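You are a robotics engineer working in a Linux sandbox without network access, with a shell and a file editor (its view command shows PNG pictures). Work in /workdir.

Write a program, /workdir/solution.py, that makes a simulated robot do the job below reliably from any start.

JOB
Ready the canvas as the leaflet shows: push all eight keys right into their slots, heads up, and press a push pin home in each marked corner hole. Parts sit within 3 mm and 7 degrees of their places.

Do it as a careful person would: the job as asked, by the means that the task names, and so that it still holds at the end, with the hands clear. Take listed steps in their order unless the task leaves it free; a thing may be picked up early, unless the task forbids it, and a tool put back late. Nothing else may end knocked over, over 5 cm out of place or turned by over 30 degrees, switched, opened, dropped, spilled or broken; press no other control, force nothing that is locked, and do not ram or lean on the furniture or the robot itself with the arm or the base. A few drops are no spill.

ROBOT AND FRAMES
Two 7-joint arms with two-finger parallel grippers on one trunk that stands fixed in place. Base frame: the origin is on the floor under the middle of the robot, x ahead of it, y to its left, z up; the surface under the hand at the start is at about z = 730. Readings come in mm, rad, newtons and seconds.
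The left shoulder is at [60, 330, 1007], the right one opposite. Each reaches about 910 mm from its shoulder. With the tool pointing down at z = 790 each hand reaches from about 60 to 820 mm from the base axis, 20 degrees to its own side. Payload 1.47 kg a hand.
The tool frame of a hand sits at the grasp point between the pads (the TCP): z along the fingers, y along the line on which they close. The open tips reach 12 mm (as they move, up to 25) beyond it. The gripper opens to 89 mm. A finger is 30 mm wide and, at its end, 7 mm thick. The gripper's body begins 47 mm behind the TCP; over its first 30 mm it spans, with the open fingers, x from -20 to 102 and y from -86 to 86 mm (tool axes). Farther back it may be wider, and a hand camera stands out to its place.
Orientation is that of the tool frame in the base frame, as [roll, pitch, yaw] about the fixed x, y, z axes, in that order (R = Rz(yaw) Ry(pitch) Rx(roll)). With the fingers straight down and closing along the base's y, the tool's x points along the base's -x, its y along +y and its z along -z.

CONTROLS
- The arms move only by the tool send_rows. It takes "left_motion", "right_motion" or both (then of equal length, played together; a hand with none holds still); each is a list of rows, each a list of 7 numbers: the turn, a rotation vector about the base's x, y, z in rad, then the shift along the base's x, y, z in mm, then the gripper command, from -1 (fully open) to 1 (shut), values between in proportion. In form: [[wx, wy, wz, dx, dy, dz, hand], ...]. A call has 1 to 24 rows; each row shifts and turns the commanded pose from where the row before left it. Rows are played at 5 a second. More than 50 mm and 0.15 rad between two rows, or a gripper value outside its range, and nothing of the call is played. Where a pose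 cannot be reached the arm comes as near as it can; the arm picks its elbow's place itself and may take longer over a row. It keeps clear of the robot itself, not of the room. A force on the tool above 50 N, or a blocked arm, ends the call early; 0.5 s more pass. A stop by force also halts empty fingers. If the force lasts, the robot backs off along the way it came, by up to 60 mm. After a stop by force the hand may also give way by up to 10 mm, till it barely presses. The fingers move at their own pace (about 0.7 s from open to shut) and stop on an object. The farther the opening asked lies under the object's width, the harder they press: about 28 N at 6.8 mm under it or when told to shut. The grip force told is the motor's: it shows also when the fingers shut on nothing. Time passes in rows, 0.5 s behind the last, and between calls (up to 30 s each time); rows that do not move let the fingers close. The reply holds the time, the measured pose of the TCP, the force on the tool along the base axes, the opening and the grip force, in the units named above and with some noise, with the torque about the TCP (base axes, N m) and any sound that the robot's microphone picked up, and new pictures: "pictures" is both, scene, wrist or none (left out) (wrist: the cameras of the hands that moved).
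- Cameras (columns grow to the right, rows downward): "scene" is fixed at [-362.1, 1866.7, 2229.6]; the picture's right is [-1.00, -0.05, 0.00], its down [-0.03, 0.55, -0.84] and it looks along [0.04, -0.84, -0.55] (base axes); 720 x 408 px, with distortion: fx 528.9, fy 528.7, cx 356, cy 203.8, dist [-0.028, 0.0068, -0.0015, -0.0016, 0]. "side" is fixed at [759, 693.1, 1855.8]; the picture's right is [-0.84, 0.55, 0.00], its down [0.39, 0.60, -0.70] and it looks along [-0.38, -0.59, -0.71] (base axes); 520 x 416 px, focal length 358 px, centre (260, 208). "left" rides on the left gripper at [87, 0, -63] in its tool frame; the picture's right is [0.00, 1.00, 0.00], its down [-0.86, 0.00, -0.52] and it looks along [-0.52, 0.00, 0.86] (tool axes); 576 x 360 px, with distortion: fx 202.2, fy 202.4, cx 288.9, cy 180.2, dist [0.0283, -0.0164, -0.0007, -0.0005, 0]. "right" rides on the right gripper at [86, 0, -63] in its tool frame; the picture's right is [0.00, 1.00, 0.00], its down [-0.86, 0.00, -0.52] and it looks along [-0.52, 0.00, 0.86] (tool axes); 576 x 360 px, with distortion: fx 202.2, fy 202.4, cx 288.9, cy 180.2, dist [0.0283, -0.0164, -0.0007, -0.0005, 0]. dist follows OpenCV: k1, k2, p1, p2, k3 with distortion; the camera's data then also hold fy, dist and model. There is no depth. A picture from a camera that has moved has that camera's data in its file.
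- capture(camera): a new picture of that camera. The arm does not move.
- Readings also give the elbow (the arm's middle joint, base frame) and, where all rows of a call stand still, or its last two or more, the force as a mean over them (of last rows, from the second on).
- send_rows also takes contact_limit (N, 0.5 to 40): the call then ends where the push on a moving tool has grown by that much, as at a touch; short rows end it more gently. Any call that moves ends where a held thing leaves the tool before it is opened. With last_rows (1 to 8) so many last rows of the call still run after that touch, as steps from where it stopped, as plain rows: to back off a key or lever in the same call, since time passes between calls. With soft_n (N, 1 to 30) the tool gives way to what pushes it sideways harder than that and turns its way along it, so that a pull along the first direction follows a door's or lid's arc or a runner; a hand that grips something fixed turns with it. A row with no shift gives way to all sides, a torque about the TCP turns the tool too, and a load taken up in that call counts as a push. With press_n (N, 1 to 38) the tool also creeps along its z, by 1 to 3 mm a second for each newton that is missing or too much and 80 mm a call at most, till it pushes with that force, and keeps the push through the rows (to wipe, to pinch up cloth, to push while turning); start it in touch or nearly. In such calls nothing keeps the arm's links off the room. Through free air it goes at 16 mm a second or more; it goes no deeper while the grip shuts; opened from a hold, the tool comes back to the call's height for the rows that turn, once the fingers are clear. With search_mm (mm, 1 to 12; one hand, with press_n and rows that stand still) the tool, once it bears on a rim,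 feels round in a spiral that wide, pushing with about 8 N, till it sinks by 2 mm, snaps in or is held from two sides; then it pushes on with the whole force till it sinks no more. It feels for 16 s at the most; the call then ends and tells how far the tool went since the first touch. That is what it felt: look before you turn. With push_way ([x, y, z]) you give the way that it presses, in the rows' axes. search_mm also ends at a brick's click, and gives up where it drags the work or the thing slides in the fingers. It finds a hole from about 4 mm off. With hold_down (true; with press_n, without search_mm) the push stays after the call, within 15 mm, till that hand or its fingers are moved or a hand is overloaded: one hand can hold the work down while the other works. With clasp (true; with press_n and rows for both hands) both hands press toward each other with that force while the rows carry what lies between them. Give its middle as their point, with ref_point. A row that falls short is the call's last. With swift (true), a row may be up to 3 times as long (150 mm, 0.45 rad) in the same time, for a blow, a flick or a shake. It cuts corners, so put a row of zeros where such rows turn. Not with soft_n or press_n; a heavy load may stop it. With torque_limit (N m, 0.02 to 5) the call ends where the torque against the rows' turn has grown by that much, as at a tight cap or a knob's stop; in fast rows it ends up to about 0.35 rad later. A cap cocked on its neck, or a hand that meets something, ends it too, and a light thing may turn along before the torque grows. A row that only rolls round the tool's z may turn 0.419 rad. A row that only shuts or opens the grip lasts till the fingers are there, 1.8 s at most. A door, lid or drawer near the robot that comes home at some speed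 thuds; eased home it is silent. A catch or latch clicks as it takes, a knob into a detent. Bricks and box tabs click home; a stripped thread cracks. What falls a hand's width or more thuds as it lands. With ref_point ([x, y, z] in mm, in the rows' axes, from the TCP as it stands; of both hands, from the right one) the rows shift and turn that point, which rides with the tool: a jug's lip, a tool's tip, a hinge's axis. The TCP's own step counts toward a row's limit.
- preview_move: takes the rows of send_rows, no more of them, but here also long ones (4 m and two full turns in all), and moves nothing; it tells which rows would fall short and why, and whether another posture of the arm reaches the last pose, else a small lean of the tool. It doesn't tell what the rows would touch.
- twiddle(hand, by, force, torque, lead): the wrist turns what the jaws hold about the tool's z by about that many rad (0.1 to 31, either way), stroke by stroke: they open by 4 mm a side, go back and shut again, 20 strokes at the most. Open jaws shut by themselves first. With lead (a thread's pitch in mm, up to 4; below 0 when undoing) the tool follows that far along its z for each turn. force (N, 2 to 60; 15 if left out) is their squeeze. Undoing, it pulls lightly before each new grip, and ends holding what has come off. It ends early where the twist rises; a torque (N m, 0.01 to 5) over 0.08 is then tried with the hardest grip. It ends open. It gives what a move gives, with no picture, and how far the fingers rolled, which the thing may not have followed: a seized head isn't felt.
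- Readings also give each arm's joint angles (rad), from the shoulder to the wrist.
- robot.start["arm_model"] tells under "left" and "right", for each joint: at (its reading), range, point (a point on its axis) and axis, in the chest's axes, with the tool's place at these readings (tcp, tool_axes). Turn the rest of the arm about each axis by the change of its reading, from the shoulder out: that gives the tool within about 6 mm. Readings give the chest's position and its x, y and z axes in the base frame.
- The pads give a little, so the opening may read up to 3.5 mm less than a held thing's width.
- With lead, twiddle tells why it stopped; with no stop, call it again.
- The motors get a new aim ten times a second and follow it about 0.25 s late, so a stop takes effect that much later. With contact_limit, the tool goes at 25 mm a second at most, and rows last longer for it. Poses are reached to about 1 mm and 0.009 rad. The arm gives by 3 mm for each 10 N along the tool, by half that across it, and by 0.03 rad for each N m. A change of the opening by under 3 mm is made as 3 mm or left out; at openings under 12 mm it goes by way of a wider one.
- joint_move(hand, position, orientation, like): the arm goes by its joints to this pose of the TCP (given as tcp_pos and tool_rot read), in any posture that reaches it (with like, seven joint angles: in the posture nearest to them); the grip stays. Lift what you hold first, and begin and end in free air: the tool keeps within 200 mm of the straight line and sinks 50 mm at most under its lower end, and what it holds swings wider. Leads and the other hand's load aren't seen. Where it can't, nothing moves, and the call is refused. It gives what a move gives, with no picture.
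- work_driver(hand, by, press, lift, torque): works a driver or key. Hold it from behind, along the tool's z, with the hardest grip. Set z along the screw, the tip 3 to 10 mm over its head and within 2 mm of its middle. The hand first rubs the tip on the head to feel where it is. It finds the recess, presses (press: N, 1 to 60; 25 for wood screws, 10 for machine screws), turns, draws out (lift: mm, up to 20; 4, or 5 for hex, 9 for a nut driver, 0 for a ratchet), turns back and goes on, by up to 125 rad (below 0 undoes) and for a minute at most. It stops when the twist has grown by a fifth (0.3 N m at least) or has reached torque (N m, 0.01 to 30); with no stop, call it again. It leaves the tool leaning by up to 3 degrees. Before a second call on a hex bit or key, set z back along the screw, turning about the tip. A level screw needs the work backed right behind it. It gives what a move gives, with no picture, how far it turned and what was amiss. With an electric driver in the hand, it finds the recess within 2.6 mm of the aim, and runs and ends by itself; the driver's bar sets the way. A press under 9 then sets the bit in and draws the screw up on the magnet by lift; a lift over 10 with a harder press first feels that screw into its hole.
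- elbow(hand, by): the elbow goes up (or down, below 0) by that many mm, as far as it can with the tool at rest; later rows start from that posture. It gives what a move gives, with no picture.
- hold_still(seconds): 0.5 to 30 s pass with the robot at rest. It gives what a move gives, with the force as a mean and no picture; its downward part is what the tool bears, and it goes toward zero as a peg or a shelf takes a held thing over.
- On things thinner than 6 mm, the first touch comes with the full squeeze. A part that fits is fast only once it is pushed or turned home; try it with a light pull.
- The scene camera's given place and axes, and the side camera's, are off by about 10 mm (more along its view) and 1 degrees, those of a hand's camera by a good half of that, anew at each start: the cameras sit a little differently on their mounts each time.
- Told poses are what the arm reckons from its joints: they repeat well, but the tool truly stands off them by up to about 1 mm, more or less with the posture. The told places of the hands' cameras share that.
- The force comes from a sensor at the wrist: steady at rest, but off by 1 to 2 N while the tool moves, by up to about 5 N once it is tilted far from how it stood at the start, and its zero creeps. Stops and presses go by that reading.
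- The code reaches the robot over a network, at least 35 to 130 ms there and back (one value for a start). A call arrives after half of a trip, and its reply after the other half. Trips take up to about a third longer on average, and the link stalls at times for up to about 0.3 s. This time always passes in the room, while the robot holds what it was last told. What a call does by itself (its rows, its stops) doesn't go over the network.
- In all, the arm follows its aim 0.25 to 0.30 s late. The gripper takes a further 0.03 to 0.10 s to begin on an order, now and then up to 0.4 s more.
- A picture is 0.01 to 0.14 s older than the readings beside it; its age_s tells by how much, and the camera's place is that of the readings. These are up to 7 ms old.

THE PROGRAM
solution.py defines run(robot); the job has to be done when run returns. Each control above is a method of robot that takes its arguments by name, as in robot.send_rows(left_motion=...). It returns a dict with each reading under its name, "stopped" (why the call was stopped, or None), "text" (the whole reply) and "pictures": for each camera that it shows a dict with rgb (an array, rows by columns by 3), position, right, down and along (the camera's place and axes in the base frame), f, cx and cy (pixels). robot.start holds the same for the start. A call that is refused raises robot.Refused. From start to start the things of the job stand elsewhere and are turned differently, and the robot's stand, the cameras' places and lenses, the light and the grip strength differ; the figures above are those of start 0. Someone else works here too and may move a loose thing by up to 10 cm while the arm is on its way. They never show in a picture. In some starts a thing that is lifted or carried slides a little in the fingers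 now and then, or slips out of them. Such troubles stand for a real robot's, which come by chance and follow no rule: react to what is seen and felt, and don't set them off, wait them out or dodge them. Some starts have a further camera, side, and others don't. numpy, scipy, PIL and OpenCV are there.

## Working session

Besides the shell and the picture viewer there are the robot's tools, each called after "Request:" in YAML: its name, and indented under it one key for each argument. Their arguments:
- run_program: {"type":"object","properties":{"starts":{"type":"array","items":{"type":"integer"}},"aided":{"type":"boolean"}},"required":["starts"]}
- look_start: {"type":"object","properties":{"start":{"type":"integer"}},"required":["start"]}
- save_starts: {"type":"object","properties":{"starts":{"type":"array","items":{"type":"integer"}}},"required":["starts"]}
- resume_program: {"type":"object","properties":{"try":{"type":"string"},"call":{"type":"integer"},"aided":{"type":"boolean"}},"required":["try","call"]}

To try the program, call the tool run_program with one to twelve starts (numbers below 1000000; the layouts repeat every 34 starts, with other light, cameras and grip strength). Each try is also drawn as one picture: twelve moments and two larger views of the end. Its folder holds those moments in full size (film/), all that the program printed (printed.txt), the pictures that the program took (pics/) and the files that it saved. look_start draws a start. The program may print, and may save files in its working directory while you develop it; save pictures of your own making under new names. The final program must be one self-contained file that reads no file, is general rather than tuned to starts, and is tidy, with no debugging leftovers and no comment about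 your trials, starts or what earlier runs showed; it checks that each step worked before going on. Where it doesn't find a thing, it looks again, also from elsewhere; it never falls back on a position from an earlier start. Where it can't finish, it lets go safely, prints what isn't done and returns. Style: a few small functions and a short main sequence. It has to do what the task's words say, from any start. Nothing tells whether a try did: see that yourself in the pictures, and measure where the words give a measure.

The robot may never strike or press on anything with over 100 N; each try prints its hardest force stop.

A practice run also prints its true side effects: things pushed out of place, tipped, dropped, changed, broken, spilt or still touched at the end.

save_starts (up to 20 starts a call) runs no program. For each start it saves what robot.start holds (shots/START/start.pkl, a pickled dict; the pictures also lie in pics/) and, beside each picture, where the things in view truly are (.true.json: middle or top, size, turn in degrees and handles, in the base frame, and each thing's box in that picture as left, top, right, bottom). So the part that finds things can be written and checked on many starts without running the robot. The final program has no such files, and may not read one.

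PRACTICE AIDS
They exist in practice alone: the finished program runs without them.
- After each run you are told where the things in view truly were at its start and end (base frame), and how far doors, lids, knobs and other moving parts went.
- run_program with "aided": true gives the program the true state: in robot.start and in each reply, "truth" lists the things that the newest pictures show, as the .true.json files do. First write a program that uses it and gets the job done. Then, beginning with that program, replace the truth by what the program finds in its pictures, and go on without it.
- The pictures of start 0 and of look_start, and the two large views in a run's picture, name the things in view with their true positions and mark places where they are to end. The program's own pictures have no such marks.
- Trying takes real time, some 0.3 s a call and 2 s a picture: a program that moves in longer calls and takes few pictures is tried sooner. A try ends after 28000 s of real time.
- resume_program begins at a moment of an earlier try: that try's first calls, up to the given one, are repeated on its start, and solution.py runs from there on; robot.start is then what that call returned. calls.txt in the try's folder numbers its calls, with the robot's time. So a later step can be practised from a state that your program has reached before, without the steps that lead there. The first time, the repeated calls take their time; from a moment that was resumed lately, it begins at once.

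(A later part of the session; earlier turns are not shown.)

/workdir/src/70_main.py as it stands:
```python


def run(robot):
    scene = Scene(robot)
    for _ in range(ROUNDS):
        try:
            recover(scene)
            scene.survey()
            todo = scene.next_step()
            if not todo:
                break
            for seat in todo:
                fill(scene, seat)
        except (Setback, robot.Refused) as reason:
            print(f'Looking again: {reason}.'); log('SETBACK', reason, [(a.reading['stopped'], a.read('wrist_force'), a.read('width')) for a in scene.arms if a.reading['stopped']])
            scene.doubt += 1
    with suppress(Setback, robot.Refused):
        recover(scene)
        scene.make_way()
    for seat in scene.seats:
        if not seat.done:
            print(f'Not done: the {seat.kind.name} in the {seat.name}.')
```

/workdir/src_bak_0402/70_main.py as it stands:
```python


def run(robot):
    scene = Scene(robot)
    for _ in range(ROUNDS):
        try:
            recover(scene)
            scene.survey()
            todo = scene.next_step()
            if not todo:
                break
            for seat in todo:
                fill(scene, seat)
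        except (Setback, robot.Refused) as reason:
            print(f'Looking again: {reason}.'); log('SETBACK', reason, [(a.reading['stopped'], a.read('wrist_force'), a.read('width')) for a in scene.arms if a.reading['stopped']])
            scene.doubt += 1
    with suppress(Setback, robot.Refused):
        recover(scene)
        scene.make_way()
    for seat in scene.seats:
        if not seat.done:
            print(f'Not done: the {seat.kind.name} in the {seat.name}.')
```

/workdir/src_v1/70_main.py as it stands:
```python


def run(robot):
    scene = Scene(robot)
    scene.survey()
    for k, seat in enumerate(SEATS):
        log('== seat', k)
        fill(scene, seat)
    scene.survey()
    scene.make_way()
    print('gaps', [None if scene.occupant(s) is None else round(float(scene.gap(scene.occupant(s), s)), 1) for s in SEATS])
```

Request:
run_program:
  starts: [120,121,123,125,126,129,131,133,134,135,136,137]
  aided: false

```text
start 120: the program ran to its end; ended at 842 s after 552 calls; force stops 0; side effects: none; picture: runs/019_start120/film.png
truly, at the start (base frame, mm): canvas key middle [551.0, 183.0, 748.0], turned -94.0 degrees; canvas key middle [509.0, -246.0, 748.0], turned 112.0 degrees; canvas key middle [604.0, 183.0, 748.0], turned -85.0 degrees; canvas key middle [604.0, -243.0, 748.0], turned 88.0 degrees; canvas key middle [661.0, 183.0, 748.0], turned -94.0 degrees; canvas key middle [661.0, -243.0, 748.0], turned 93.0 degrees; canvas key middle [714.0, 183.0, 748.0], turned -85.0 degrees; canvas key middle [714.0, -243.0, 748.0], turned 88.0 degrees; push pin middle [459.0, 82.0, 740.0], turned 116.0 degrees; push pin middle [470.0, 13.0, 743.0], turned 172.0 degrees; push pin middle [481.0, -69.0, 748.0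], turned 151.0 degrees; push pin middle [525.0, -115.0, 764.0], turned -90.0 degrees; canvas parts board middle [650.0, -30.0, 743.0], turned -90.0 degrees; deep canvas middle [680.0, -30.0, 759.0], turned -90.0 degrees
truly, at the end (base frame, mm): canvas key middle [739.0, 54.0, 763.0], turned 0.0 degrees; canvas key middle [622.0, -114.0, 763.0], turned 180.0 degrees; canvas key middle [623.0, 54.0, 763.0], turned 180.0 degrees; canvas key middle [739.0, -115.0, 763.0], turned 0.0 degrees; canvas key middle [739.0, -115.0, 769.0], turned -90.0 degrees; canvas key middle [740.0, 53.0, 769.0], turned 90.0 degrees; canvas key middle [622.0, -114.0, 769.0], turned -90.0 degrees; canvas key middle [623.0, 53.0, 769.0], turned 90.0 degrees; push pin middle [767.0, -143.0, 785.0], turned 145.0 degrees; push pin middle [594.0, 82.0, 785.0], turned 94.0 degrees; push pin middle [594.0, -142.0, 785.0], turned -106.0 degrees; push pin middle [767.0, 81.0, 785.0], turned -59.0 degrees

start 121: the program ran to its end; ended at 868 s after 598 calls; force stops 0; side effects: none; picture: runs/019_start121/film.png
truly, at the start (base frame, mm): canvas key middle [401.0, 233.0, 748.0], turned -94.0 degrees; canvas key middle [401.0, -193.0, 748.0], turned 93.0 degrees; canvas key middle [454.0, 233.0, 748.0], turned -85.0 degrees; canvas key middle [454.0, -193.0, 748.0], turned 88.0 degrees; canvas key middle [511.0, 233.0, 748.0], turned -94.0 degrees; canvas key middle [511.0, -193.0, 748.0], turned 93.0 degrees; canvas key middle [564.0, 233.0, 748.0], turned -85.0 degrees; canvas key middle [564.0, -193.0, 748.0], turned 88.0 degrees; push pin middle [356.0, 224.0, 751.0], turned -176.0 degrees; push pin middle [375.0, 50.0, 764.0], turned -90.0 degrees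; push pin middle [375.0, -10.0, 764.0], turned -90.0 degrees; push pin middle [333.0, -50.0, 748.0], turned 171.0 degrees; deep canvas middle [530.0, 20.0, 759.0], turned -90.0 degrees; canvas parts board middle [500.0, 20.0, 743.0], turned -90.0 degrees
truly, at the end (base frame, mm): canvas key middle [588.0, 103.0, 763.0], turned 1.0 degrees; canvas key middle [589.0, -65.0, 763.0], turned 0.0 degrees; canvas key middle [589.0, -64.0, 769.0], turned -90.0 degrees; canvas key middle [472.0, -64.0, 763.0], turned -180.0 degrees; canvas key middle [472.0, 103.0, 763.0], turned -180.0 degrees; canvas key middle [589.0, 103.0, 769.0], turned 90.0 degrees; canvas key middle [472.0, -64.0, 769.0], turned -90.0 degrees; canvas key middle [472.0, 103.0, 769.0], turned 90.0 degrees; push pin middle [617.0, -92.0, 785.0], turned 79.0 degrees; push pin middle [617.0, 132.0, 785.0], turned -59.0 degrees; push pin middle [444.0, 131.0, 785.0], turned -80.0 degrees; push pin middle [444.0, -92.0, 785.0], turned -98.0 degrees; purple poured coaster middle [565.0, -705.0, 734.0], turned -86.0 degrees
Looking again: the left hand was stopped on its way.

start 123: the program ran to its end; ended at 718 s after 522 calls; force stops 0; side effects: none; picture: runs/019_start123/film.png
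truly, at the start (base frame, mm): canvas key middle [383.0, 336.0, 748.0], turned -9.0 degrees; canvas key middle [451.0, -93.0, 748.0], turned 93.0 degrees; canvas key middle [504.0, 333.0, 748.0], turned -85.0 degrees; canvas key middle [505.0, -93.0, 748.0], turned 88.0 degrees; canvas key middle [561.0, 333.0, 748.0], turned -94.0 degrees; canvas key middle [561.0, -93.0, 748.0], turned 93.0 degrees; canvas key middle [614.0, 333.0, 748.0], turned -85.0 degrees; canvas key middle [615.0, -93.0, 748.0], turned 88.0 degrees; push pin middle [394.0, 213.0, 751.0], turned -172.0 degrees; push pin middle [425.0, 150.0, 764.0], turned -90.0 degrees; push pin middle [425.0, 90.0, 764.0], turned -90.0 degrees; push pin middle [426.0, -25.0, 751.0], turned -107.0 degrees; deep canvas middle [580.0, 120.0, 759.0], turned -90.0 degrees; canvas parts board middle [550.0, 120.0, 743.0], turned -90.0 degrees
truly, at the end (base frame, mm): canvas key middle [521.0, 37.0, 769.0], turned -91.0 degrees; canvas key middle [638.0, 36.0, 763.0], turned 0.0 degrees; canvas key middle [638.0, 204.0, 763.0], turned 0.0 degrees; canvas key middle [521.0, 37.0, 763.0], turned -180.0 degrees; canvas key middle [521.0, 204.0, 763.0], turned 180.0 degrees; canvas key middle [638.0, 204.0, 769.0], turned 90.0 degrees; canvas key middle [638.0, 36.0, 769.0], turned -90.0 degrees; canvas key middle [521.0, 204.0, 769.0], turned 90.0 degrees; push pin middle [666.0, 8.0, 785.0], turned -153.0 degrees; push pin middle [666.0, 232.0, 785.0], turned -77.0 degrees; push pin middle [493.0, 232.0, 785.0], turned -78.0 degrees; push pin middle [493.0, 8.0, 785.0], turned -171.0 degrees; purple poured coaster middle [615.0, -605.0, 734.0], turned -86.0 degrees

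start 125: the program ran to its end; ended at 849 s after 614 calls; force stops 0; side effects: none; picture: runs/019_start125/film.png
truly, at the start (base frame, mm): canvas key middle [367.0, 236.0, 748.0], turned -96.0 degrees; canvas key middle [401.0, -193.0, 748.0], turned 93.0 degrees; canvas key middle [454.0, 233.0, 748.0], turned -85.0 degrees; canvas key middle [454.0, -193.0, 748.0], turned 88.0 degrees; canvas key middle [511.0, 233.0, 748.0], turned -94.0 degrees; canvas key middle [511.0, -193.0, 748.0], turned 93.0 degrees; canvas key middle [564.0, 233.0, 748.0], turned -85.0 degrees; canvas key middle [564.0, -193.0, 748.0], turned 88.0 degrees; push pin middle [333.0, 152.0, 748.0], turned 162.0 degrees; push pin middle [375.0, 50.0, 764.0], turned -90.0 degrees; push pin middle [375.0, -10.0, 764.0], turned -90.0 degrees; push pin middle [345.0, -119.0, 751.0], turned 22.0 degrees; deep canvas middle [530.0, 20.0, 759.0], turned -90.0 degrees; canvas parts board middle [500.0, 20.0, 743.0], turned -90.0 degrees; canvas leaflet middle [843.0, -73.0, 863.0], turned -93.0 degrees
truly, at the end (base frame, mm): canvas key middle [472.0, 104.0, 763.0], turned -180.0 degrees; canvas key middle [588.0, -65.0, 763.0], turned 0.0 degrees; canvas key middle [588.0, 104.0, 763.0], turned 0.0 degrees; canvas key middle [471.0, -64.0, 763.0], turned 180.0 degrees; canvas key middle [471.0, -64.0, 769.0], turned -90.0 degrees; canvas key middle [588.0, 103.0, 769.0], turned 89.0 degrees; canvas key middle [588.0, -64.0, 769.0], turned -89.0 degrees; canvas key middle [472.0, 104.0, 769.0], turned 90.0 degrees; push pin middle [443.0, -92.0, 785.0], turned -168.0 degrees; push pin middle [616.0, 131.0, 785.0], turned -62.0 degrees; push pin middle [443.0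, 132.0, 786.0], turned -79.0 degrees; purple poured coaster middle [565.0, -705.0, 734.0], turned -86.0 degrees
Looking again: the right hand was stopped on its way.

start 126: the program ran to its end; ended at 759 s after 520 calls; force stops 0; side effects: none; picture: runs/019_start126/film.png
truly, at the start (base frame, mm): canvas key middle [401.0, 233.0, 748.0], turned -94.0 degrees; canvas key middle [401.0, -193.0, 748.0], turned 93.0 degrees; canvas key middle [454.0, 233.0, 748.0], turned -85.0 degrees; canvas key middle [455.0, -193.0, 748.0], turned 88.0 degrees; canvas key middle [511.0, 233.0, 748.0], turned -94.0 degrees; canvas key middle [511.0, -193.0, 748.0], turned 93.0 degrees; canvas key middle [564.0, 233.0, 748.0], turned -85.0 degrees; canvas key middle [565.0, -193.0, 748.0], turned 88.0 degrees; push pin middle [354.0, 153.0, 751.0], turned 152.0 degrees; push pin middle [375.0, 50.0, 764.0], turned -90.0 degrees; push pin middle [375.0, -10.0, 764.0], turned -90.0 degrees; push pin middle [325.0, -132.0, 741.0], turned -122.0 degrees; deep canvas middle [530.0, 20.0, 759.0], turned -90.0 degrees; canvas parts board middle [500.0, 20.0, 743.0], turned -90.0 degrees
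truly, at the end (base frame, mm): canvas key middle [588.0, 103.0, 763.0], turned 0.0 degrees; canvas key middle [588.0, -65.0, 763.0], turned 0.0 degrees; canvas key middle [472.0, 103.0, 763.0], turned 180.0 degrees; canvas key middle [472.0, -65.0, 763.0], turned -180.0 degrees; canvas key middle [471.0, -64.0, 769.0], turned -90.0 degrees; canvas key middle [472.0, 103.0, 769.0], turned 90.0 degrees; canvas key middle [588.0, -64.0, 769.0], turned -90.0 degrees; canvas key middle [589.0, 103.0, 769.0], turned 90.0 degrees; push pin middle [616.0, -93.0, 785.0], turned -173.0 degrees; push pin middle [616.0, 131.0, 785.0], turned -63.0 degrees; push pin middle [443.0, 131.0, 785.0], turned -77.0 degrees; push pin middle [443.0, -93.0, 785.0], turned -136.0 degrees; purple poured coaster middle [565.0, -705.0, 734.0], turned -86.0 degrees

start 129: the program ran to its end; ended at 1110 s after 731 calls; force stops 0; side effects: none; picture: runs/019_start129/film.png
truly, at the start (base frame, mm): canvas key middle [315.0, 279.0, 738.0], turned -83.0 degrees; canvas key middle [401.0, -143.0, 748.0], turned 93.0 degrees; canvas key middle [454.0, 283.0, 748.0], turned -85.0 degrees; canvas key middle [454.0, -143.0, 748.0], turned 88.0 degrees; canvas key middle [511.0, 283.0, 748.0], turned -94.0 degrees; canvas key middle [511.0, -143.0, 748.0], turned 93.0 degrees; canvas key middle [564.0, 283.0, 748.0], turned -85.0 degrees; canvas key middle [564.0, -143.0, 748.0], turned 88.0 degrees; push pin middle [314.0, 224.0, 740.0], turned 157.0 degrees; push pin middle [375.0, 100.0, 764.0], turned -90.0 degrees; push pin middle [375.0, 40.0, 764.0], turned -90.0 degrees; push pin middle [361.0, 9.0, 751.0], turned 131.0 degrees; deep canvas middle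 [530.0, 70.0, 759.0], turned -90.0 degrees; canvas parts board middle [500.0, 70.0, 743.0], turned -90.0 degrees
truly, at the end (base frame, mm): canvas key middle [473.0, -14.0, 769.0], turned -90.0 degrees; canvas key middle [472.0, 154.0, 769.0], turned 90.0 degrees; canvas key middle [589.0, 154.0, 763.0], turned 0.0 degrees; canvas key middle [472.0, -14.0, 763.0], turned -180.0 degrees; canvas key middle [472.0, 153.0, 763.0], turned -180.0 degrees; canvas key middle [589.0, 154.0, 769.0], turned 90.0 degrees; canvas key middle [590.0, -14.0, 769.0], turned -90.0 degrees; canvas key middle [589.0, -15.0, 763.0], turned 0.0 degrees; push pin middle [444.0, -42.0, 785.0], turned 170.0 degrees; push pin middle [617.0, 182.0, 785.0], turned -71.0 degrees; push pin middle [444.0, 182.0, 785.0], turned -55.0 degrees; push pin middle [617.0, -42.0, 785.0], turned -136.0 degrees; purple poured coaster middle [565.0, -655.0, 734.0], turned -86.0 degrees
Looking again: the grip on a key failed.
Looking again: a key is not where it was.
Looking again: no loose key is to be seen.
Looking again: no loose key is to be seen.

start 131: the program ran to its end; ended at 957 s after 690 calls; force stops 0; side effects: none; picture: runs/019_start131/film.png
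truly, at the start (base frame, mm): canvas key middle [401.0, 283.0, 748.0], turned -94.0 degrees; canvas key middle [390.0, -158.0, 748.0], turned -58.0 degrees; canvas key middle [454.0, 283.0, 748.0], turned -85.0 degrees; canvas key middle [454.0, -143.0, 748.0], turned 88.0 degrees; canvas key middle [511.0, 283.0, 748.0], turned -94.0 degrees; canvas key middle [511.0, -143.0, 748.0], turned 93.0 degrees; canvas key middle [564.0, 283.0, 748.0], turned -85.0 degrees; canvas key middle [564.0, -143.0, 748.0], turned 88.0 degrees; push pin middle [372.0, 191.0, 751.0], turned -171.0 degrees; push pin middle [375.0, 100.0, 764.0], turned -90.0 degrees; push pin middle [351.0, 35.0, 755.0], turned 160.0 degrees; push pin middle [339.0, -61.0, 751.0], turned -133.0 degrees; deep canvas middle [530.0, 70.0, 759.0], turned -90.0 degrees; canvas parts board middle [500.0, 70.0, 743.0], turned -90.0 degrees
truly, at the end (base frame, mm): canvas key middle [588.0, 154.0, 763.0], turned 0.0 degrees; canvas key middle [471.0, -15.0, 763.0], turned 180.0 degrees; canvas key middle [471.0, 154.0, 763.0], turned 179.0 degrees; canvas key middle [588.0, -15.0, 763.0], turned 0.0 degrees; canvas key middle [589.0, -14.0, 769.0], turned -91.0 degrees; canvas key middle [471.0, 154.0, 769.0], turned 90.0 degrees; canvas key middle [472.0, -14.0, 769.0], turned -90.0 degrees; canvas key middle [588.0, 154.0, 769.0], turned 90.0 degrees; push pin middle [616.0, -42.0, 785.0], turned -115.0 degrees; push pin middle [616.0, 182.0, 785.0], turned -74.0 degrees; push pin middle [443.0, 182.0, 785.0], turned -138.0 degrees; push pin middle [443.0, -42.0, 785.0], turned -170.0 degrees; purple poured coaster middle [565.0, -655.0, 734.0], turned -86.0 degrees
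Looking again: the grip on a key failed.
Looking again: the left hand was held up.
Looking again: the right hand was stopped on its way.

start 133: the program ran to its end; ended at 829 s after 572 calls; force stops 0; side effects: none; picture: runs/019_start133/film.png
truly, at the start (base frame, mm): canvas key middle [551.0, 133.0, 748.0], turned -94.0 degrees; canvas key middle [551.0, -293.0, 748.0], turned 93.0 degrees; canvas key middle [604.0, 133.0, 748.0], turned -85.0 degrees; canvas key middle [604.0, -293.0, 748.0], turned 88.0 degrees; canvas key middle [661.0, 133.0, 748.0], turned -94.0 degrees; canvas key middle [661.0, -293.0, 748.0], turned 93.0 degrees; canvas key middle [714.0, 133.0, 748.0], turned -85.0 degrees; canvas key middle [714.0, -293.0, 748.0], turned 88.0 degrees; push pin middle [503.0, 90.0, 752.0], turned 164.0 degrees; push pin middle [525.0, -50.0, 764.0], turned -90.0 degrees; push pin middle [525.0, -110.0, 764.0], turned -90.0 degrees; push pin middle [474.0, -167.0, 743.0], turned 123.0 degrees; canvas parts board middle [650.0, -80.0, 743.0], turned -90.0 degrees; deep canvas middle [680.0, -80.0, 759.0], turned -90.0 degrees
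truly, at the end (base frame, mm): canvas key middle [621.0, 3.0, 763.0], turned 180.0 degrees; canvas key middle [738.0, -166.0, 763.0], turned 0.0 degrees; canvas key middle [738.0, 3.0, 763.0], turned 0.0 degrees; canvas key middle [621.0, -165.0, 763.0], turned -180.0 degrees; canvas key middle [738.0, -165.0, 769.0], turned -90.0 degrees; canvas key middle [738.0, 3.0, 769.0], turned 90.0 degrees; canvas key middle [620.0, -165.0, 769.0], turned -90.0 degrees; canvas key middle [622.0, 3.0, 769.0], turned 90.0 degrees; push pin middle [593.0, -193.0, 785.0], turned 170.0 degrees; push pin middle [766.0, 31.0, 785.0], turned -94.0 degrees; push pin middle [593.0, 31.0, 785.0], turned -75.0 degrees; push pin middle [766.0, -193.0, 785.0], turned -154.0 degrees
Looking again: the right hand was stopped on its way.

start 134: the program ran to its end; ended at 922 s after 633 calls; force stops 0; side effects: none; picture: runs/019_start134/film.png
truly, at the start (base frame, mm): canvas key middle [401.0, 283.0, 748.0], turned -94.0 degrees; canvas key middle [368.0, -147.0, 748.0], turned 44.0 degrees; canvas key middle [454.0, 283.0, 748.0], turned -85.0 degrees; canvas key middle [455.0, -143.0, 748.0], turned 88.0 degrees; canvas key middle [511.0, 283.0, 748.0], turned -94.0 degrees; canvas key middle [511.0, -143.0, 748.0], turned 93.0 degrees; canvas key middle [564.0, 283.0, 748.0], turned -85.0 degrees; canvas key middle [565.0, -143.0, 748.0], turned 88.0 degrees; push pin middle [375.0, 155.0, 764.0], turned -90.0 degrees; push pin middle [375.0, 100.0, 764.0], turned -90.0 degrees; push pin middle [375.0, 40.0, 764.0], turned -90.0 degrees; push pin middle [343.0, -55.0, 751.0], turned 144.0 degrees; deep canvas middle [530.0, 70.0, 759.0], turned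 -90.0 degrees; canvas parts board middle [500.0, 70.0, 743.0], turned -90.0 degrees; canvas leaflet middle [818.0, 19.0, 863.0], turned -90.0 degrees
truly, at the end (base frame, mm): canvas key middle [588.0, 154.0, 763.0], turned 0.0 degrees; canvas key middle [472.0, -14.0, 763.0], turned -179.0 degrees; canvas key middle [471.0, 153.0, 763.0], turned -180.0 degrees; canvas key middle [588.0, -15.0, 763.0], turned 0.0 degrees; canvas key middle [589.0, -14.0, 769.0], turned -90.0 degrees; canvas key middle [588.0, 154.0, 769.0], turned 90.0 degrees; canvas key middle [471.0, -14.0, 769.0], turned -90.0 degrees; canvas key middle [472.0, 153.0, 769.0], turned 90.0 degrees; push pin middle [616.0, 182.0, 785.0], turned -119.0 degrees; push pin middle [443.0, 181.0, 785.0], turned -72.0 degrees; push pin middle [617.0, -42.0, 785.0], turned -77.0 degrees; push pin middle [444.0, -43.0, 785.0], turned -136.0 degrees; purple poured coaster middle [565.0, -655.0, 734.0], turned -86.0 degrees
Looking again: the right hand was stopped on its way.
Looking again: the grip on a key failed.

start 135: the program ran to its end; ended at 802 s after 582 calls; force stops 0; side effects: none; picture: runs/019_start135/film.png
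truly, at the start (base frame, mm): canvas key middle [401.0, 283.0, 748.0], turned -94.0 degrees; canvas key middle [401.0, -143.0, 748.0], turned 93.0 degrees; canvas key middle [454.0, 283.0, 748.0], turned -85.0 degrees; canvas key middle [454.0, -143.0, 748.0], turned 88.0 degrees; canvas key middle [511.0, 283.0, 748.0], turned -94.0 degrees; canvas key middle [511.0, -143.0, 748.0], turned 93.0 degrees; canvas key middle [564.0, 283.0, 748.0], turned -85.0 degrees; canvas key middle [564.0, -143.0, 748.0], turned 88.0 degrees; push pin middle [349.0, 230.0, 751.0], turned -99.0 degrees; push pin middle [375.0, 100.0, 764.0], turned -90.0 degrees; push pin middle [343.0, 26.0, 751.0], turned -156.0 degrees; push pin middle [375.0, -15.0, 764.0], turned -90.0 degrees; deep canvas middle [530.0, 70.0, 759.0], turned -90.0 degrees; canvas parts board middle [500.0, 70.0, 743.0], turned -90.0 degrees
truly, at the end (base frame, mm): canvas key middle [588.0, 153.0, 763.0], turned 0.0 degrees; canvas key middle [471.0, 153.0, 763.0], turned 180.0 degrees; canvas key middle [471.0, -14.0, 763.0], turned -180.0 degrees; canvas key middle [588.0, -15.0, 769.0], turned -90.0 degrees; canvas key middle [588.0, 153.0, 769.0], turned 90.0 degrees; canvas key middle [472.0, -14.0, 769.0], turned -90.0 degrees; canvas key middle [472.0, 153.0, 769.0], turned 90.0 degrees; push pin middle [443.0, -43.0, 785.0], turned -169.0 degrees; push pin middle [616.0, 181.0, 785.0], turned -74.0 degrees; push pin middle [443.0, 181.0, 785.0], turned -66.0 degrees; purple poured coaster middle [565.0, -655.0, 734.0], turned -86.0 degrees
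Looking again: the grip on a key failed.

start 136: the program ran to its end; ended at 914 s after 603 calls; force stops 0; side effects: none; picture: runs/019_start136/film.png
truly, at the start (base frame, mm): canvas key middle [501.0, 233.0, 748.0], turned -94.0 degrees; canvas key middle [501.0, -193.0, 748.0], turned 93.0 degrees; canvas key middle [554.0, 233.0, 748.0], turned -85.0 degrees; canvas key middle [554.0, -193.0, 748.0], turned 88.0 degrees; canvas key middle [611.0, 233.0, 748.0], turned -94.0 degrees; canvas key middle [611.0, -193.0, 748.0], turned 93.0 degrees; canvas key middle [664.0, 233.0, 748.0], turned -85.0 degrees; canvas key middle [664.0, -193.0, 748.0], turned 88.0 degrees; push pin middle [453.0, 135.0, 751.0], turned -173.0 degrees; push pin middle [423.0, 67.0, 743.0], turned 156.0 degrees; push pin middle [475.0, -10.0, 764.0], turned -90.0 degrees; push pin middle [408.0, -103.0, 740.0], turned -126.0 degrees; deep canvas middle [630.0, 20.0, 759.0], turned -90.0 degrees; canvas parts board middle [600.0, 20.0, 743.0], turned -90.0 degrees
truly, at the end (base frame, mm): canvas key middle [688.0, 105.0, 763.0], turned 0.0 degrees; canvas key middle [689.0, 104.0, 769.0], turned 90.0 degrees; canvas key middle [572.0, 104.0, 763.0], turned 180.0 degrees; canvas key middle [571.0, -63.0, 763.0], turned -180.0 degrees; canvas key middle [688.0, -64.0, 769.0], turned -90.0 degrees; canvas key middle [688.0, -64.0, 763.0], turned 0.0 degrees; canvas key middle [572.0, -63.0, 769.0], turned -91.0 degrees; canvas key middle [572.0, 104.0, 769.0], turned 90.0 degrees; push pin middle [716.0, -92.0, 785.0], turned 116.0 degrees; push pin middle [544.0, 133.0, 785.0], turned 135.0 degrees; push pin middle [717.0, 132.0, 785.0], turned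 -74.0 degrees; push pin middle [543.0, -91.0, 785.0], turned -167.0 degrees; purple poured coaster middle [665.0, -705.0, 734.0], turned -86.0 degrees
Looking again: the grip on a key failed.

start 137: the program ran to its end; ended at 792 s after 551 calls; force stops 0; side effects: none; picture: runs/019_start137/film.png
truly, at the start (base frame, mm): canvas key middle [451.0, 333.0, 748.0], turned -94.0 degrees; canvas key middle [451.0, -93.0, 748.0], turned 93.0 degrees; canvas key middle [504.0, 333.0, 748.0], turned -85.0 degrees; canvas key middle [505.0, -93.0, 748.0], turned 88.0 degrees; canvas key middle [561.0, 333.0, 748.0], turned -94.0 degrees; canvas key middle [561.0, -93.0, 748.0], turned 93.0 degrees; canvas key middle [614.0, 333.0, 748.0], turned -85.0 degrees; canvas key middle [615.0, -93.0, 748.0], turned 88.0 degrees; push pin middle [376.0, 206.0, 743.0], turned -159.0 degrees; push pin middle [425.0, 150.0, 764.0], turned -90.0 degrees; push pin middle [425.0, 90.0, 764.0], turned -90.0 degrees; push pin middle [394.0, 30.0, 750.0], turned 145.0 degrees; deep canvas middle [580.0, 120.0, 759.0], turned -90.0 degrees; canvas parts board middle [550.0, 120.0, 743.0], turned -90.0 degrees
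truly, at the end (base frame, mm): canvas key middle [521.0, 203.0, 763.0], turned 180.0 degrees; canvas key middle [638.0, 35.0, 763.0], turned 0.0 degrees; canvas key middle [638.0, 203.0, 763.0], turned 0.0 degrees; canvas key middle [638.0, 203.0, 769.0], turned 90.0 degrees; canvas key middle [521.0, 35.0, 763.0], turned -180.0 degrees; canvas key middle [521.0, 203.0, 769.0], turned 90.0 degrees; canvas key middle [638.0, 35.0, 769.0], turned -90.0 degrees; canvas key middle [521.0, 35.0, 769.0], turned -90.0 degrees; push pin middle [666.0, 7.0, 785.0], turned -169.0 degrees; push pin middle [666.0, 231.0, 785.0], turned -89.0 degrees; push pin middle [493.0, 231.0, 785.0], turned -73.0 degrees; push pin middle [493.0, 7.0, 785.0], turned -145.0 degrees; purple poured coaster middle [615.0, -605.0, 734.0], turned -86.0 degrees
Looking again: the grip on a key failed.
```

```bash
cd /workdir && head -c 1500 runs/019_start121/calls.txt; echo; for s in 120 121 123 125 126 129 131 133 134 135 136 137; do echo "== $s"; grep -i "stop" runs/019_start$s/calls.txt | sed -E 's/^ *[0-9]+ +//' | grep -o -i "stop.*" | cut -c1-90 | sed -E 's/[0-9.]+/N/g' | sort | uniq -c; done; ls runs/019_start125 runs/019_start125/film; ls runs/019_start125/pics | tail -12
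```

```text
1 1.1 s send_rows
2 1.9 s send_rows
3 2.0 s preview_move
4 5.6 s send_rows
5 5.7 s preview_move
6 5.8 s preview_move
7 9.5 s send_rows
8 9.6 s capture
9 9.7 s preview_move
10 9.8 s preview_move
11 12.0 s send_rows
12 12.1 s capture
13 12.3 s preview_move
14 12.3 s preview_move
15 17.8 s send_rows
16 19.2 s send_rows
17 19.3 s capture
18 19.5 s preview_move
19 19.5 s preview_move
20 22.0 s send_rows
21 22.1 s capture
22 22.2 s preview_move
23 27.6 s send_rows
24 29.1 s send_rows
25 29.2 s preview_move
26 29.3 s preview_move
27 33.5 s send_rows
28 33.6 s capture
29 33.7 s preview_move
30 33.8 s preview_move
31 36.1 s send_rows
32 36.2 s capture
33 36.3 s preview_move
34 36.4 s preview_move
35 41.8 s send_rows
36 43.3 s send_rows
37 43.4 s capture
38 43.5 s preview_move
39 43.6 s preview_move
40 46.1 s send_rows
41 46.3 s capture
42 55.0 s preview_move
43 55.1 s preview_move
44 55.2 s preview_move
45 58.9 s send_rows
46 58.9 s capture
47 59.1 s preview_move
48 60.1 s send_rows
49 64.0 s send_rows
50 64.8 s send_rows
51 65.8 s send_rows
52 69.9 s send_rows
53 70.0 s preview_move
54 73.7 s send_rows
55 73.8 s capture
56 74.0 s preview_move
57 75.1 s send_rows
58 78.5 s send_rows
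59 79.3 s send_rows
60 83.8 s send_rows
61 84.8 s send_rows
62 88.1 s send_rows
63 88.3 s preview_move
64 88.4 s preview_move
65 88.5 s preview_move
66 91.9 s send_rows
67 92.0 s capture
68 92.2 s preview_move
69 93.2 s send_rows
70 97.0 s send_rows
71 97.9 s send_rows
72 98.9 s send_rows
73 103.0 s send_r
== 120
== 121
== 123
== 125
== 126
== 129
== 131
== 133
== 134
== 135
== 136
== 137
runs/019_start125:
calls.txt
film
film.png
pics
printed.txt
solution.py

runs/019_start125/film:
00_0s.png
01_40s.png
02_75s.png
03_113s.png
04_149s.png
05_211s.png
06_261s.png
07_368s.png
08_459s.png
09_635s.png
10_743s.png
11_849s.png
635_right.json
635_right.png
639_right.json
639_right.png
646_left.json
646_left.png
651_left.json
651_left.png
656_left.json
656_left.png
660_left.json
660_left.png
```

View /workdir/runs/019_start135/film.png

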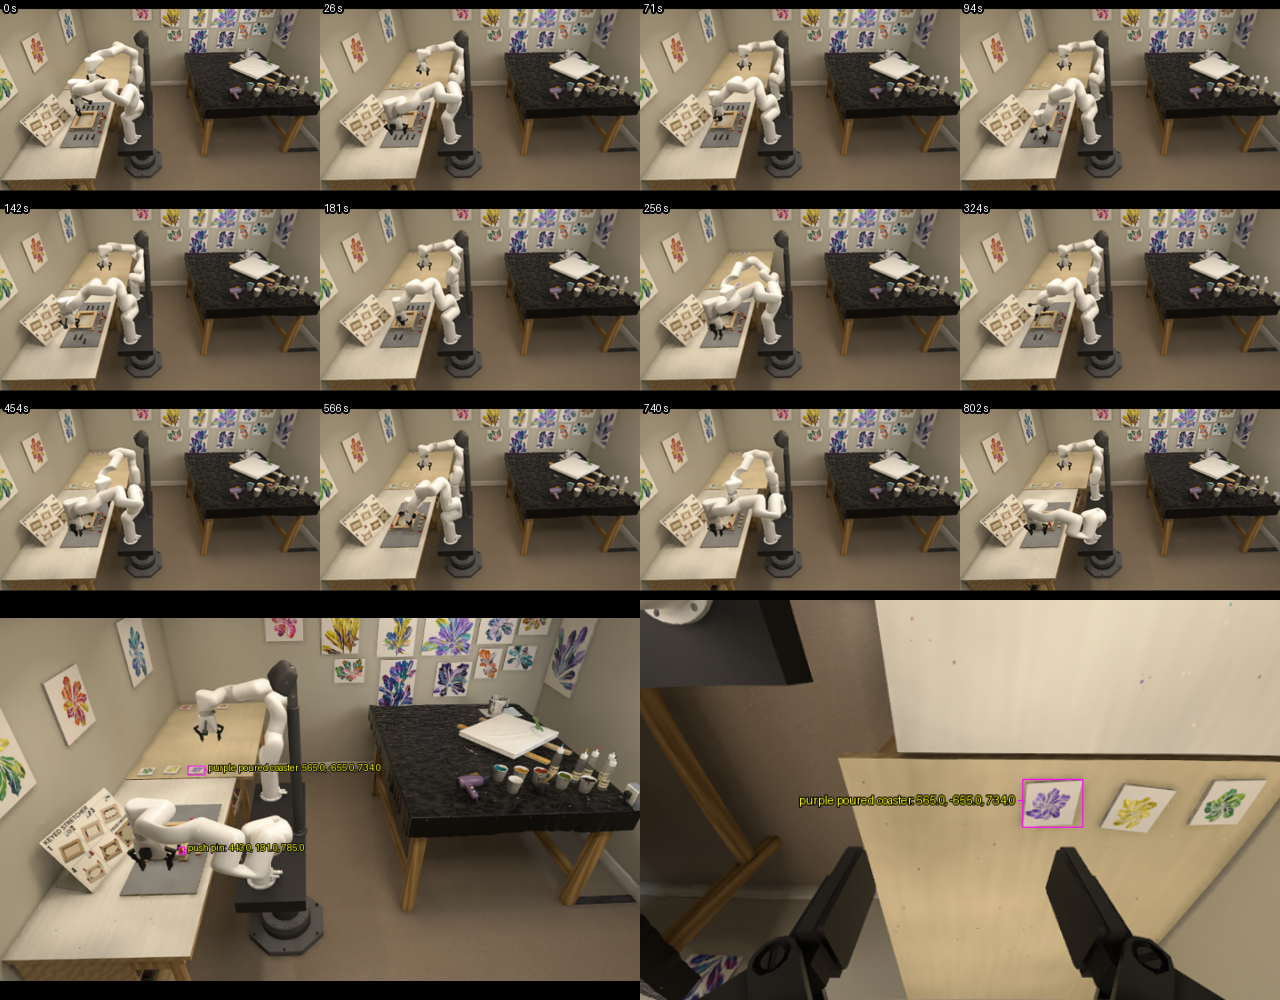

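```bash
cd /workdir && for s in 125 135; do ls runs/019_start$s/pics/*.png | tail -8 | tr '\n' ' '; echo; done; python3 - <<'EOF'
import cv2,glob,numpy as np
rows=[]
for s in (125,135):
    fs=sorted(glob.glob(f'/workdir/runs/019_start{s}/pics/*.png'))[-8:]
    r=[f for f in fs if 'right' in f]
    ims=[cv2.resize(cv2.imread(f),None,fx=1.4,fy=1.4,interpolation=cv2.INTER_CUBIC) for f in (r[1],r[3])]
    rows.append(np.hstack(ims))
cv2.imwrite('/workdir/view/end_125_135.png',np.vstack(rows))
EOF
grep -v "send_rows$\|preview_move$\|capture$" runs/019_start121/calls.txt | head -40
```

```text
runs/019_start125/pics/626_right.png runs/019_start125/pics/630_right.png runs/019_start125/pics/635_right.png runs/019_start125/pics/639_right.png runs/019_start125/pics/646_left.png runs/019_start125/pics/651_left.png runs/019_start125/pics/656_left.png runs/019_start125/pics/660_left.png 
runs/019_start135/pics/593_right.png runs/019_start135/pics/597_right.png runs/019_start135/pics/602_right.png runs/019_start135/pics/606_right.png runs/019_start135/pics/614_left.png runs/019_start135/pics/618_left.png runs/019_start135/pics/623_left.png runs/019_start135/pics/627_left.png 
82 116.2 s joint_move
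296 441.6 s joint_move
345 518.1 s joint_move
477 711.7 s joint_move
```

View /workdir/view/end_125_135.png

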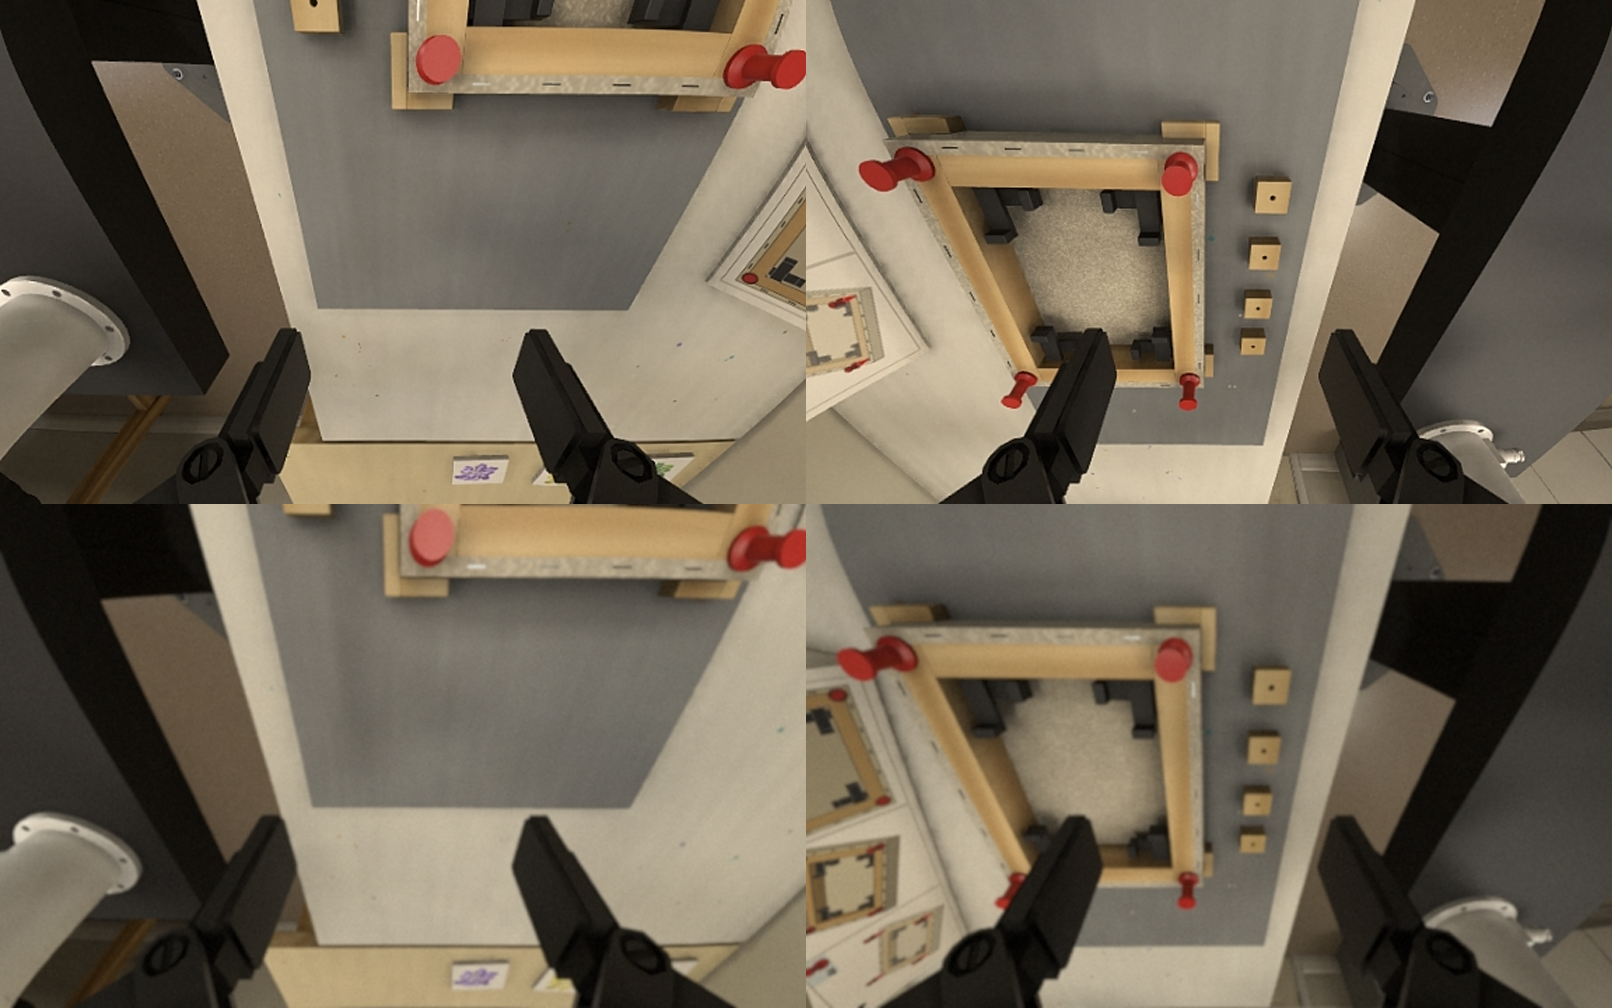

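```bash
cd /workdir && grep -B3 -A1 "stopped on its way" runs/01[4-8]*/log.txt | cut -c1-260 | head -80; sed -n 1,60p src/70_main.py | grep -n "log\|report"
```

```text
runs/015_start60/log.txt-  153 PLAN right key 8 [ -68. -242.   -7.] lean 1@0 camz -0.0 w -14 r 517 -> [-30. -76.   9.] lean 0@180 camz 0.0 w 63 r 607 risk 2.1
runs/015_start60/log.txt-  156 v14 refit key 1.00 [-0.38 -0.22  0.05]
runs/015_start60/log.txt-  163 gripped 7.9 [-0.57  0.54  0.28] [-0.4, 0.2, 0.2]
runs/015_start60/log.txt:  169 SETBACK the right hand was stopped on its way
runs/015_start60/log.txt-  212 survey right 0.92 [629.51  20.58 775.92] 0.45
15:            print(f'Looking again: {reason}.'); log('SETBACK', reason, [(a.reading['stopped'], a.read('wrist_force'), a.read('width')) for a in scene.arms if a.reading['stopped']])
```

```bash
cd /workdir && grep -h "SETBACK" runs/01[3-8]*/log.txt | cut -c1-300; echo; for s in 121 125 131 133 134; do echo "== $s"; python3 - $s <<'EOF'
import sys,re
L=[l.split() for l in open(f'/workdir/runs/019_start{sys.argv[1]}/calls.txt')]
code={'send_rows':'s','preview_move':'p','capture':'C','joint_move':'J'}
t=''.join(code.get(l[3],'?') for l in L)
for i in range(0,len(t),100): print(i+1,L[i][1],t[i:i+100])
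EOF
done
```

```text
  103 SETBACK the pin is not in its seat
  165 SETBACK the pin in the near left hole is not home
  211 SETBACK no pin can be taken to the far right hole
  267 SETBACK no pin can be taken to the far right hole
  154 SETBACK no pin can be taken to the far right hole
  245 SETBACK no pin can be taken to the far right hole
  292 SETBACK no pin can be taken to the far right hole
  129 SETBACK no pin can be taken to the near left hole
  181 SETBACK no pin can be taken to the near left hole
  333 SETBACK no pin can be taken to the far right hole
  186 SETBACK the key in the lower far right slot is not home
  122 SETBACK the key is not in its seat
  323 SETBACK the key is not in its seat
  438 SETBACK the key is not in its seat
  654 SETBACK the canvas is not where it was
  803 SETBACK the grip on a pin failed
  653 SETBACK the pin does not go in
  260 SETBACK the key is not in its seat
  370 SETBACK the key is not in its seat
  325 SETBACK the grip on a key failed
  404 SETBACK the key has slipped too far
  448 SETBACK the key does not go in
   67 SETBACK the grip on a key failed
  563 SETBACK the key does not go in
  647 SETBACK the right hand fell short
  706 SETBACK the right hand fell short
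  767 SETBACK the right hand fell short
  828 SETBACK the right hand fell short
  887 SETBACK the right hand fell short
  169 SETBACK the right hand was stopped on its way
  668 SETBACK the right hand was held up
   96 SETBACK the grip on a key failed
  414 SETBACK no key can be taken to the upper near right slot
  760 SETBACK no pin can be taken to the near right hole
  811 SETBACK no pin can be taken to the near right hole
  870 SETBACK no pin can be taken to the near right hole
  537 SETBACK the pin in the far left hole is not home
  690 SETBACK there is no pin in the far left hole
  817 SETBACK the right hand was held up
  265 SETBACK the grip on a key failed []
  569 SETBACK it found no way there; nothing moved []
  144 SETBACK the grip on a key failed []
  309 SETBACK the right hand was stopped as it rose [('stopped in row 17 (right hand): the held thing left the tool; the commanded pose is now the measured one', [-0.1, -0.2, -0.2], 0.0)]
  420 SETBACK the left hand was stopped as it rose [('stopped in row 14 (left hand): the held thing left the tool; the commanded pose is now the measured one', [-0.3, 0.6, 1.1], 0.0)]
  835 SETBACK no pin can be taken to the near right hole []
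  359 SETBACK the grip on a key failed []
  268 SETBACK the right hand was held up [("stopped in row 16 (right hand): the force on the tool changed by as much as was asked; the commanded pose now lies on the row's line, as far along as the tool got", [-0.2, -0.7, 0.1], 22.4)]
  770 SETBACK the right hand was held up [("stopped in row 19 (right hand): the force on the tool changed by as much as was asked; the commanded pose now lies on the row's line, as far along as the tool got", [-2.5, -1.4, 0.9], 32.0)]
  849 SETBACK the right hand was held up [("stopped in row 19 (right hand): the force on the tool changed by as much as was asked; the commanded pose now lies on the row's line, as far along as the tool got", [-2.8, -1.2, 0.4], 32.0)]
  376 SETBACK the right hand was held up [('stopped in row 4 (right hand): the held thing left the tool; the commanded pose is now the measured one', [0.1, -0.6, 0.2], 0.0)]
  783 SETBACK the pin has slipped too far []
  393 SETBACK the grip on a key failed []
  543 SETBACK a key is not where it was []
  642 SETBACK a key is not where it was []
  257 SETBACK the grip on a key failed []
  884 SETBACK the pin does not go in []

== 121
1 1.1 sspsppsCppsCppssCppsCpssppsCppsCppssCppsCpppsCpssssspsCpsssssspppsCpssssspsssspssJsppsCppsCppssCppsC
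101 136.7 pssppsCppsCppssCppsCpppsCpssssspsCpsssssspspppsCpssssspsCpsssssspppsCpssssspsCpssssssssppsCppsCppssC
201 289.8 ppsCpssppsCppsCppssCppsCpsspppsCpssssspsCpsssssspppsCpssssspsCpsssssssspspppsCpssssspsCpsssssssJsppp
301 447.0 sCpssssspsCpssssssssspsppsCppsCppssCppsCpsssJsppsCppsCppssCppsCpppsCpssssspsCpsssssssspppsCpssssssss
401 592.4 sspppsCpssssspsCpsssssssssssssssspppsCpsssssssspppsCpssssspssssCpsssssssssssJspppsCpssssssssspppsCps
501 742.1 sssspsssssssCpppsCpssssspsCpsssssssspppsCpssssssssssssppsCppsCppssCppsCpssppsCppsCppssCppsCsspss
== 125
1 0.9 sspsppsCppsCppssCppsCpssppsCppsCppssCppsCpppsCpssssspsCpsssssspppsCpsssspsCpsssssspspppsCpssssspsCps
101 143.1 ssssspppsCpssssspssssppsCppsCppssCppsCpssppsCppsCppssCppsCpsspppsCpssssspsCpssssssssppsCppsCppssCpps
201 273.0 CpssppsCppsCppssCppsCpsssJspppsCpssssspsCpsssssssssJssJspppsCpssssspsCpsssssssspspppsCpssssspsCpssss
301 434.3 sspppsCpssssspsCpsssssssssJsppsCppsCppssCppsCpssppsCppsCppssCppsCpppsCpssssspsCpssssssssssssssssppps
401 567.1 CpssssssssspppsCpssssspsCpssssssspppsCpsssssssspspppsCpssssspssssssCpppsCpssssspsCpsssssssspppsCpsss
501 697.3 ssssssspspppsCpssssspsssssssCpppsCpsssspsCpsssssssspsspppsCpssssssssssssppsCppsCppssCppsCpssppsCppsC
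601 828.7 ppssCppsCsspss
== 131
1 0.9 sspssppsCppsCppssCppsCpssppsCppsCppssCppsCpppsCpssssspsCpsssssspppsCpssssspsCpsssssspspppsCpssssspsC
101 143.5 psssssspppsCpsssspsCpssssssssppssCppsCppssCppsCpssppsCppsCppssCppsCpppsCpssssssspssppsCppsCppssCppsC
201 278.9 pssppsCppsCppssCppsCpsssJspppsCpssssspsCpsssssspppsCpssssspsCpsssssssspspppsCpssssspsCpsssssspppsCps
301 432.4 sssspsCpsssssssspsppsCppsCppssCppsCpssppsCppsCppssCppsCpppsCpssssspsCpsssssssspppsCpsssssssssspppsCp
401 560.1 sssspsppsCppsCppssCppsCpsssJsppsCppsCppssCppsCpppssCpsssspssCpsssssssspppssCpssssssspspppsCpssssspss
501 699.8 ssssJsppsCppsCppssCppsCpssppsCppsCppssCppsCpsspppssCpssssspsCpsssssssspppsCpssssssssspppsCpsssspssss
601 845.9 sssCpppsCpssssspssCpsssssssssJspppsCpsssssssssssppsCppsCppssCppsCpssppsCppsCppssCppsCsspss
== 133
1 0.9 sspsppsCppsCppssCppsCpssppsCppsCppssCppsCsJspppsCpssssspsCpsssssspppsCpssssspsCpsssssspspppsCpsssssp
101 155.4 sCpsssssspppsCpssssspssssppsCppsCppssCppsCpssppsCppsCppssCppsCpsspppsCpssssspsCpssssssssppsCppsCppss
201 292.8 CppsCpssppsCppsCppssCppsCpsspppsCpssssspsCpsssssssJspppsCpssssspsCpsssssspppsCpssssspsCpsssssspsppps
301 454.8 CpssssspsCpsssssssssspssppsCppsCppssCppsCpssppsCppsCppssCppsCsJspppsCpssssspsCpsssssssspppsCpsssssss
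401 597.2 sssspppsCpssssspsCpsssssssspppsCpsssssssssspspppsCpssssspsCpsssssssspppsCpsssssssssssspppsCpssssspss
501 738.7 CpssssssspppssCpssssssssssssssppsCppsCppssCppsCpssppsCppsCppssCppsCsspss
== 134
1 0.9 sspssppsCppsCppssCppsCpssppsCppsCppssCppsCpppsCpssssspsCpsssssspppsCpssssspsCpsssssspspppsCpssssspsC
101 156.2 psssssspppsCpssssspssssppsCppsCppssCppsCpssppsCppsCppssCppsCsJssJspppsCpsssspsCpssssssssppsCppsCppss
201 305.3 CppsCpssppsCppsCppssCppsCpppsCpssssspsCpsssssspspppsCpssssspsCpsssssspspppsCpssssspsCpsssssspppsCpss
301 460.4 ssssspsppsCppsCppssCppsCpssppsCppsCppssCppsCpppsCpssssspsCpsssssssssspsppsCppsCppssCppsCpssppsCppsCp
401 603.5 pssCppsCpppsCpssssspsCpsssssssspppsCpsssssssssspppsCpssssspsCpssssssspppsCpssssssssspppsCpssssspsCps
501 736.5 ssssssspspppsCpsssssssssspppssJsCpssssspssssssCpppsCpssssspsCpsssssssspppsCpssssssssssssppsCppsCppss
601 875.4 CppsCpssppsCppsCppssCppsCsssJspss
```

```bash
cd /workdir && cp solution.py final_019.py && md5sum solution.py runs/019_start120/solution.py && cat > solution.py <<'EOF'
def run(robot):
    s = robot.start
    print('STOPPED:', s['stopped'])
    print('widths', s['left_width'], s['right_width'], 'forces', s['left_wrist_force'], s['right_wrist_force'])
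    print('tcp', s['left_tcp_pos'], s['right_tcp_pos'])
    print([l[:160] for l in s['text'].split('\n') if 'sound' in l or 'heard' in l])
EOF
for s in 125 135; do grep capture runs/019_start$s/calls.txt | tail -5 | head -1; done; sed -n '395,408p;492,506p' runs/019_start131/calls.txt
```

```text
459a267701f4e01bbbbbc82479845c7e  solution.py
459a267701f4e01bbbbbc82479845c7e  runs/019_start120/solution.py
589 813.6 s capture
555 767.7 s capture
395 552.4 s preview_move
396 552.4 s preview_move
397 552.5 s preview_move
398 558.8 s send_rows
399 558.8 s capture
400 558.9 s preview_move
401 560.1 s send_rows
402 564.5 s send_rows
403 565.2 s send_rows
404 567.4 s send_rows
405 567.4 s preview_move
406 572.2 s send_rows
407 572.3 s preview_move
408 572.3 s preview_move
492 685.7 s preview_move
493 686.8 s send_rows
494 690.8 s send_rows
495 691.6 s send_rows
496 692.8 s send_rows
497 696.7 s send_rows
498 696.8 s preview_move
499 698.0 s send_rows
500 699.0 s send_rows
501 699.8 s send_rows
502 700.7 s send_rows
503 701.5 s send_rows
504 703.5 s send_rows
505 706.3 s joint_move
506 707.6 s send_rows
```

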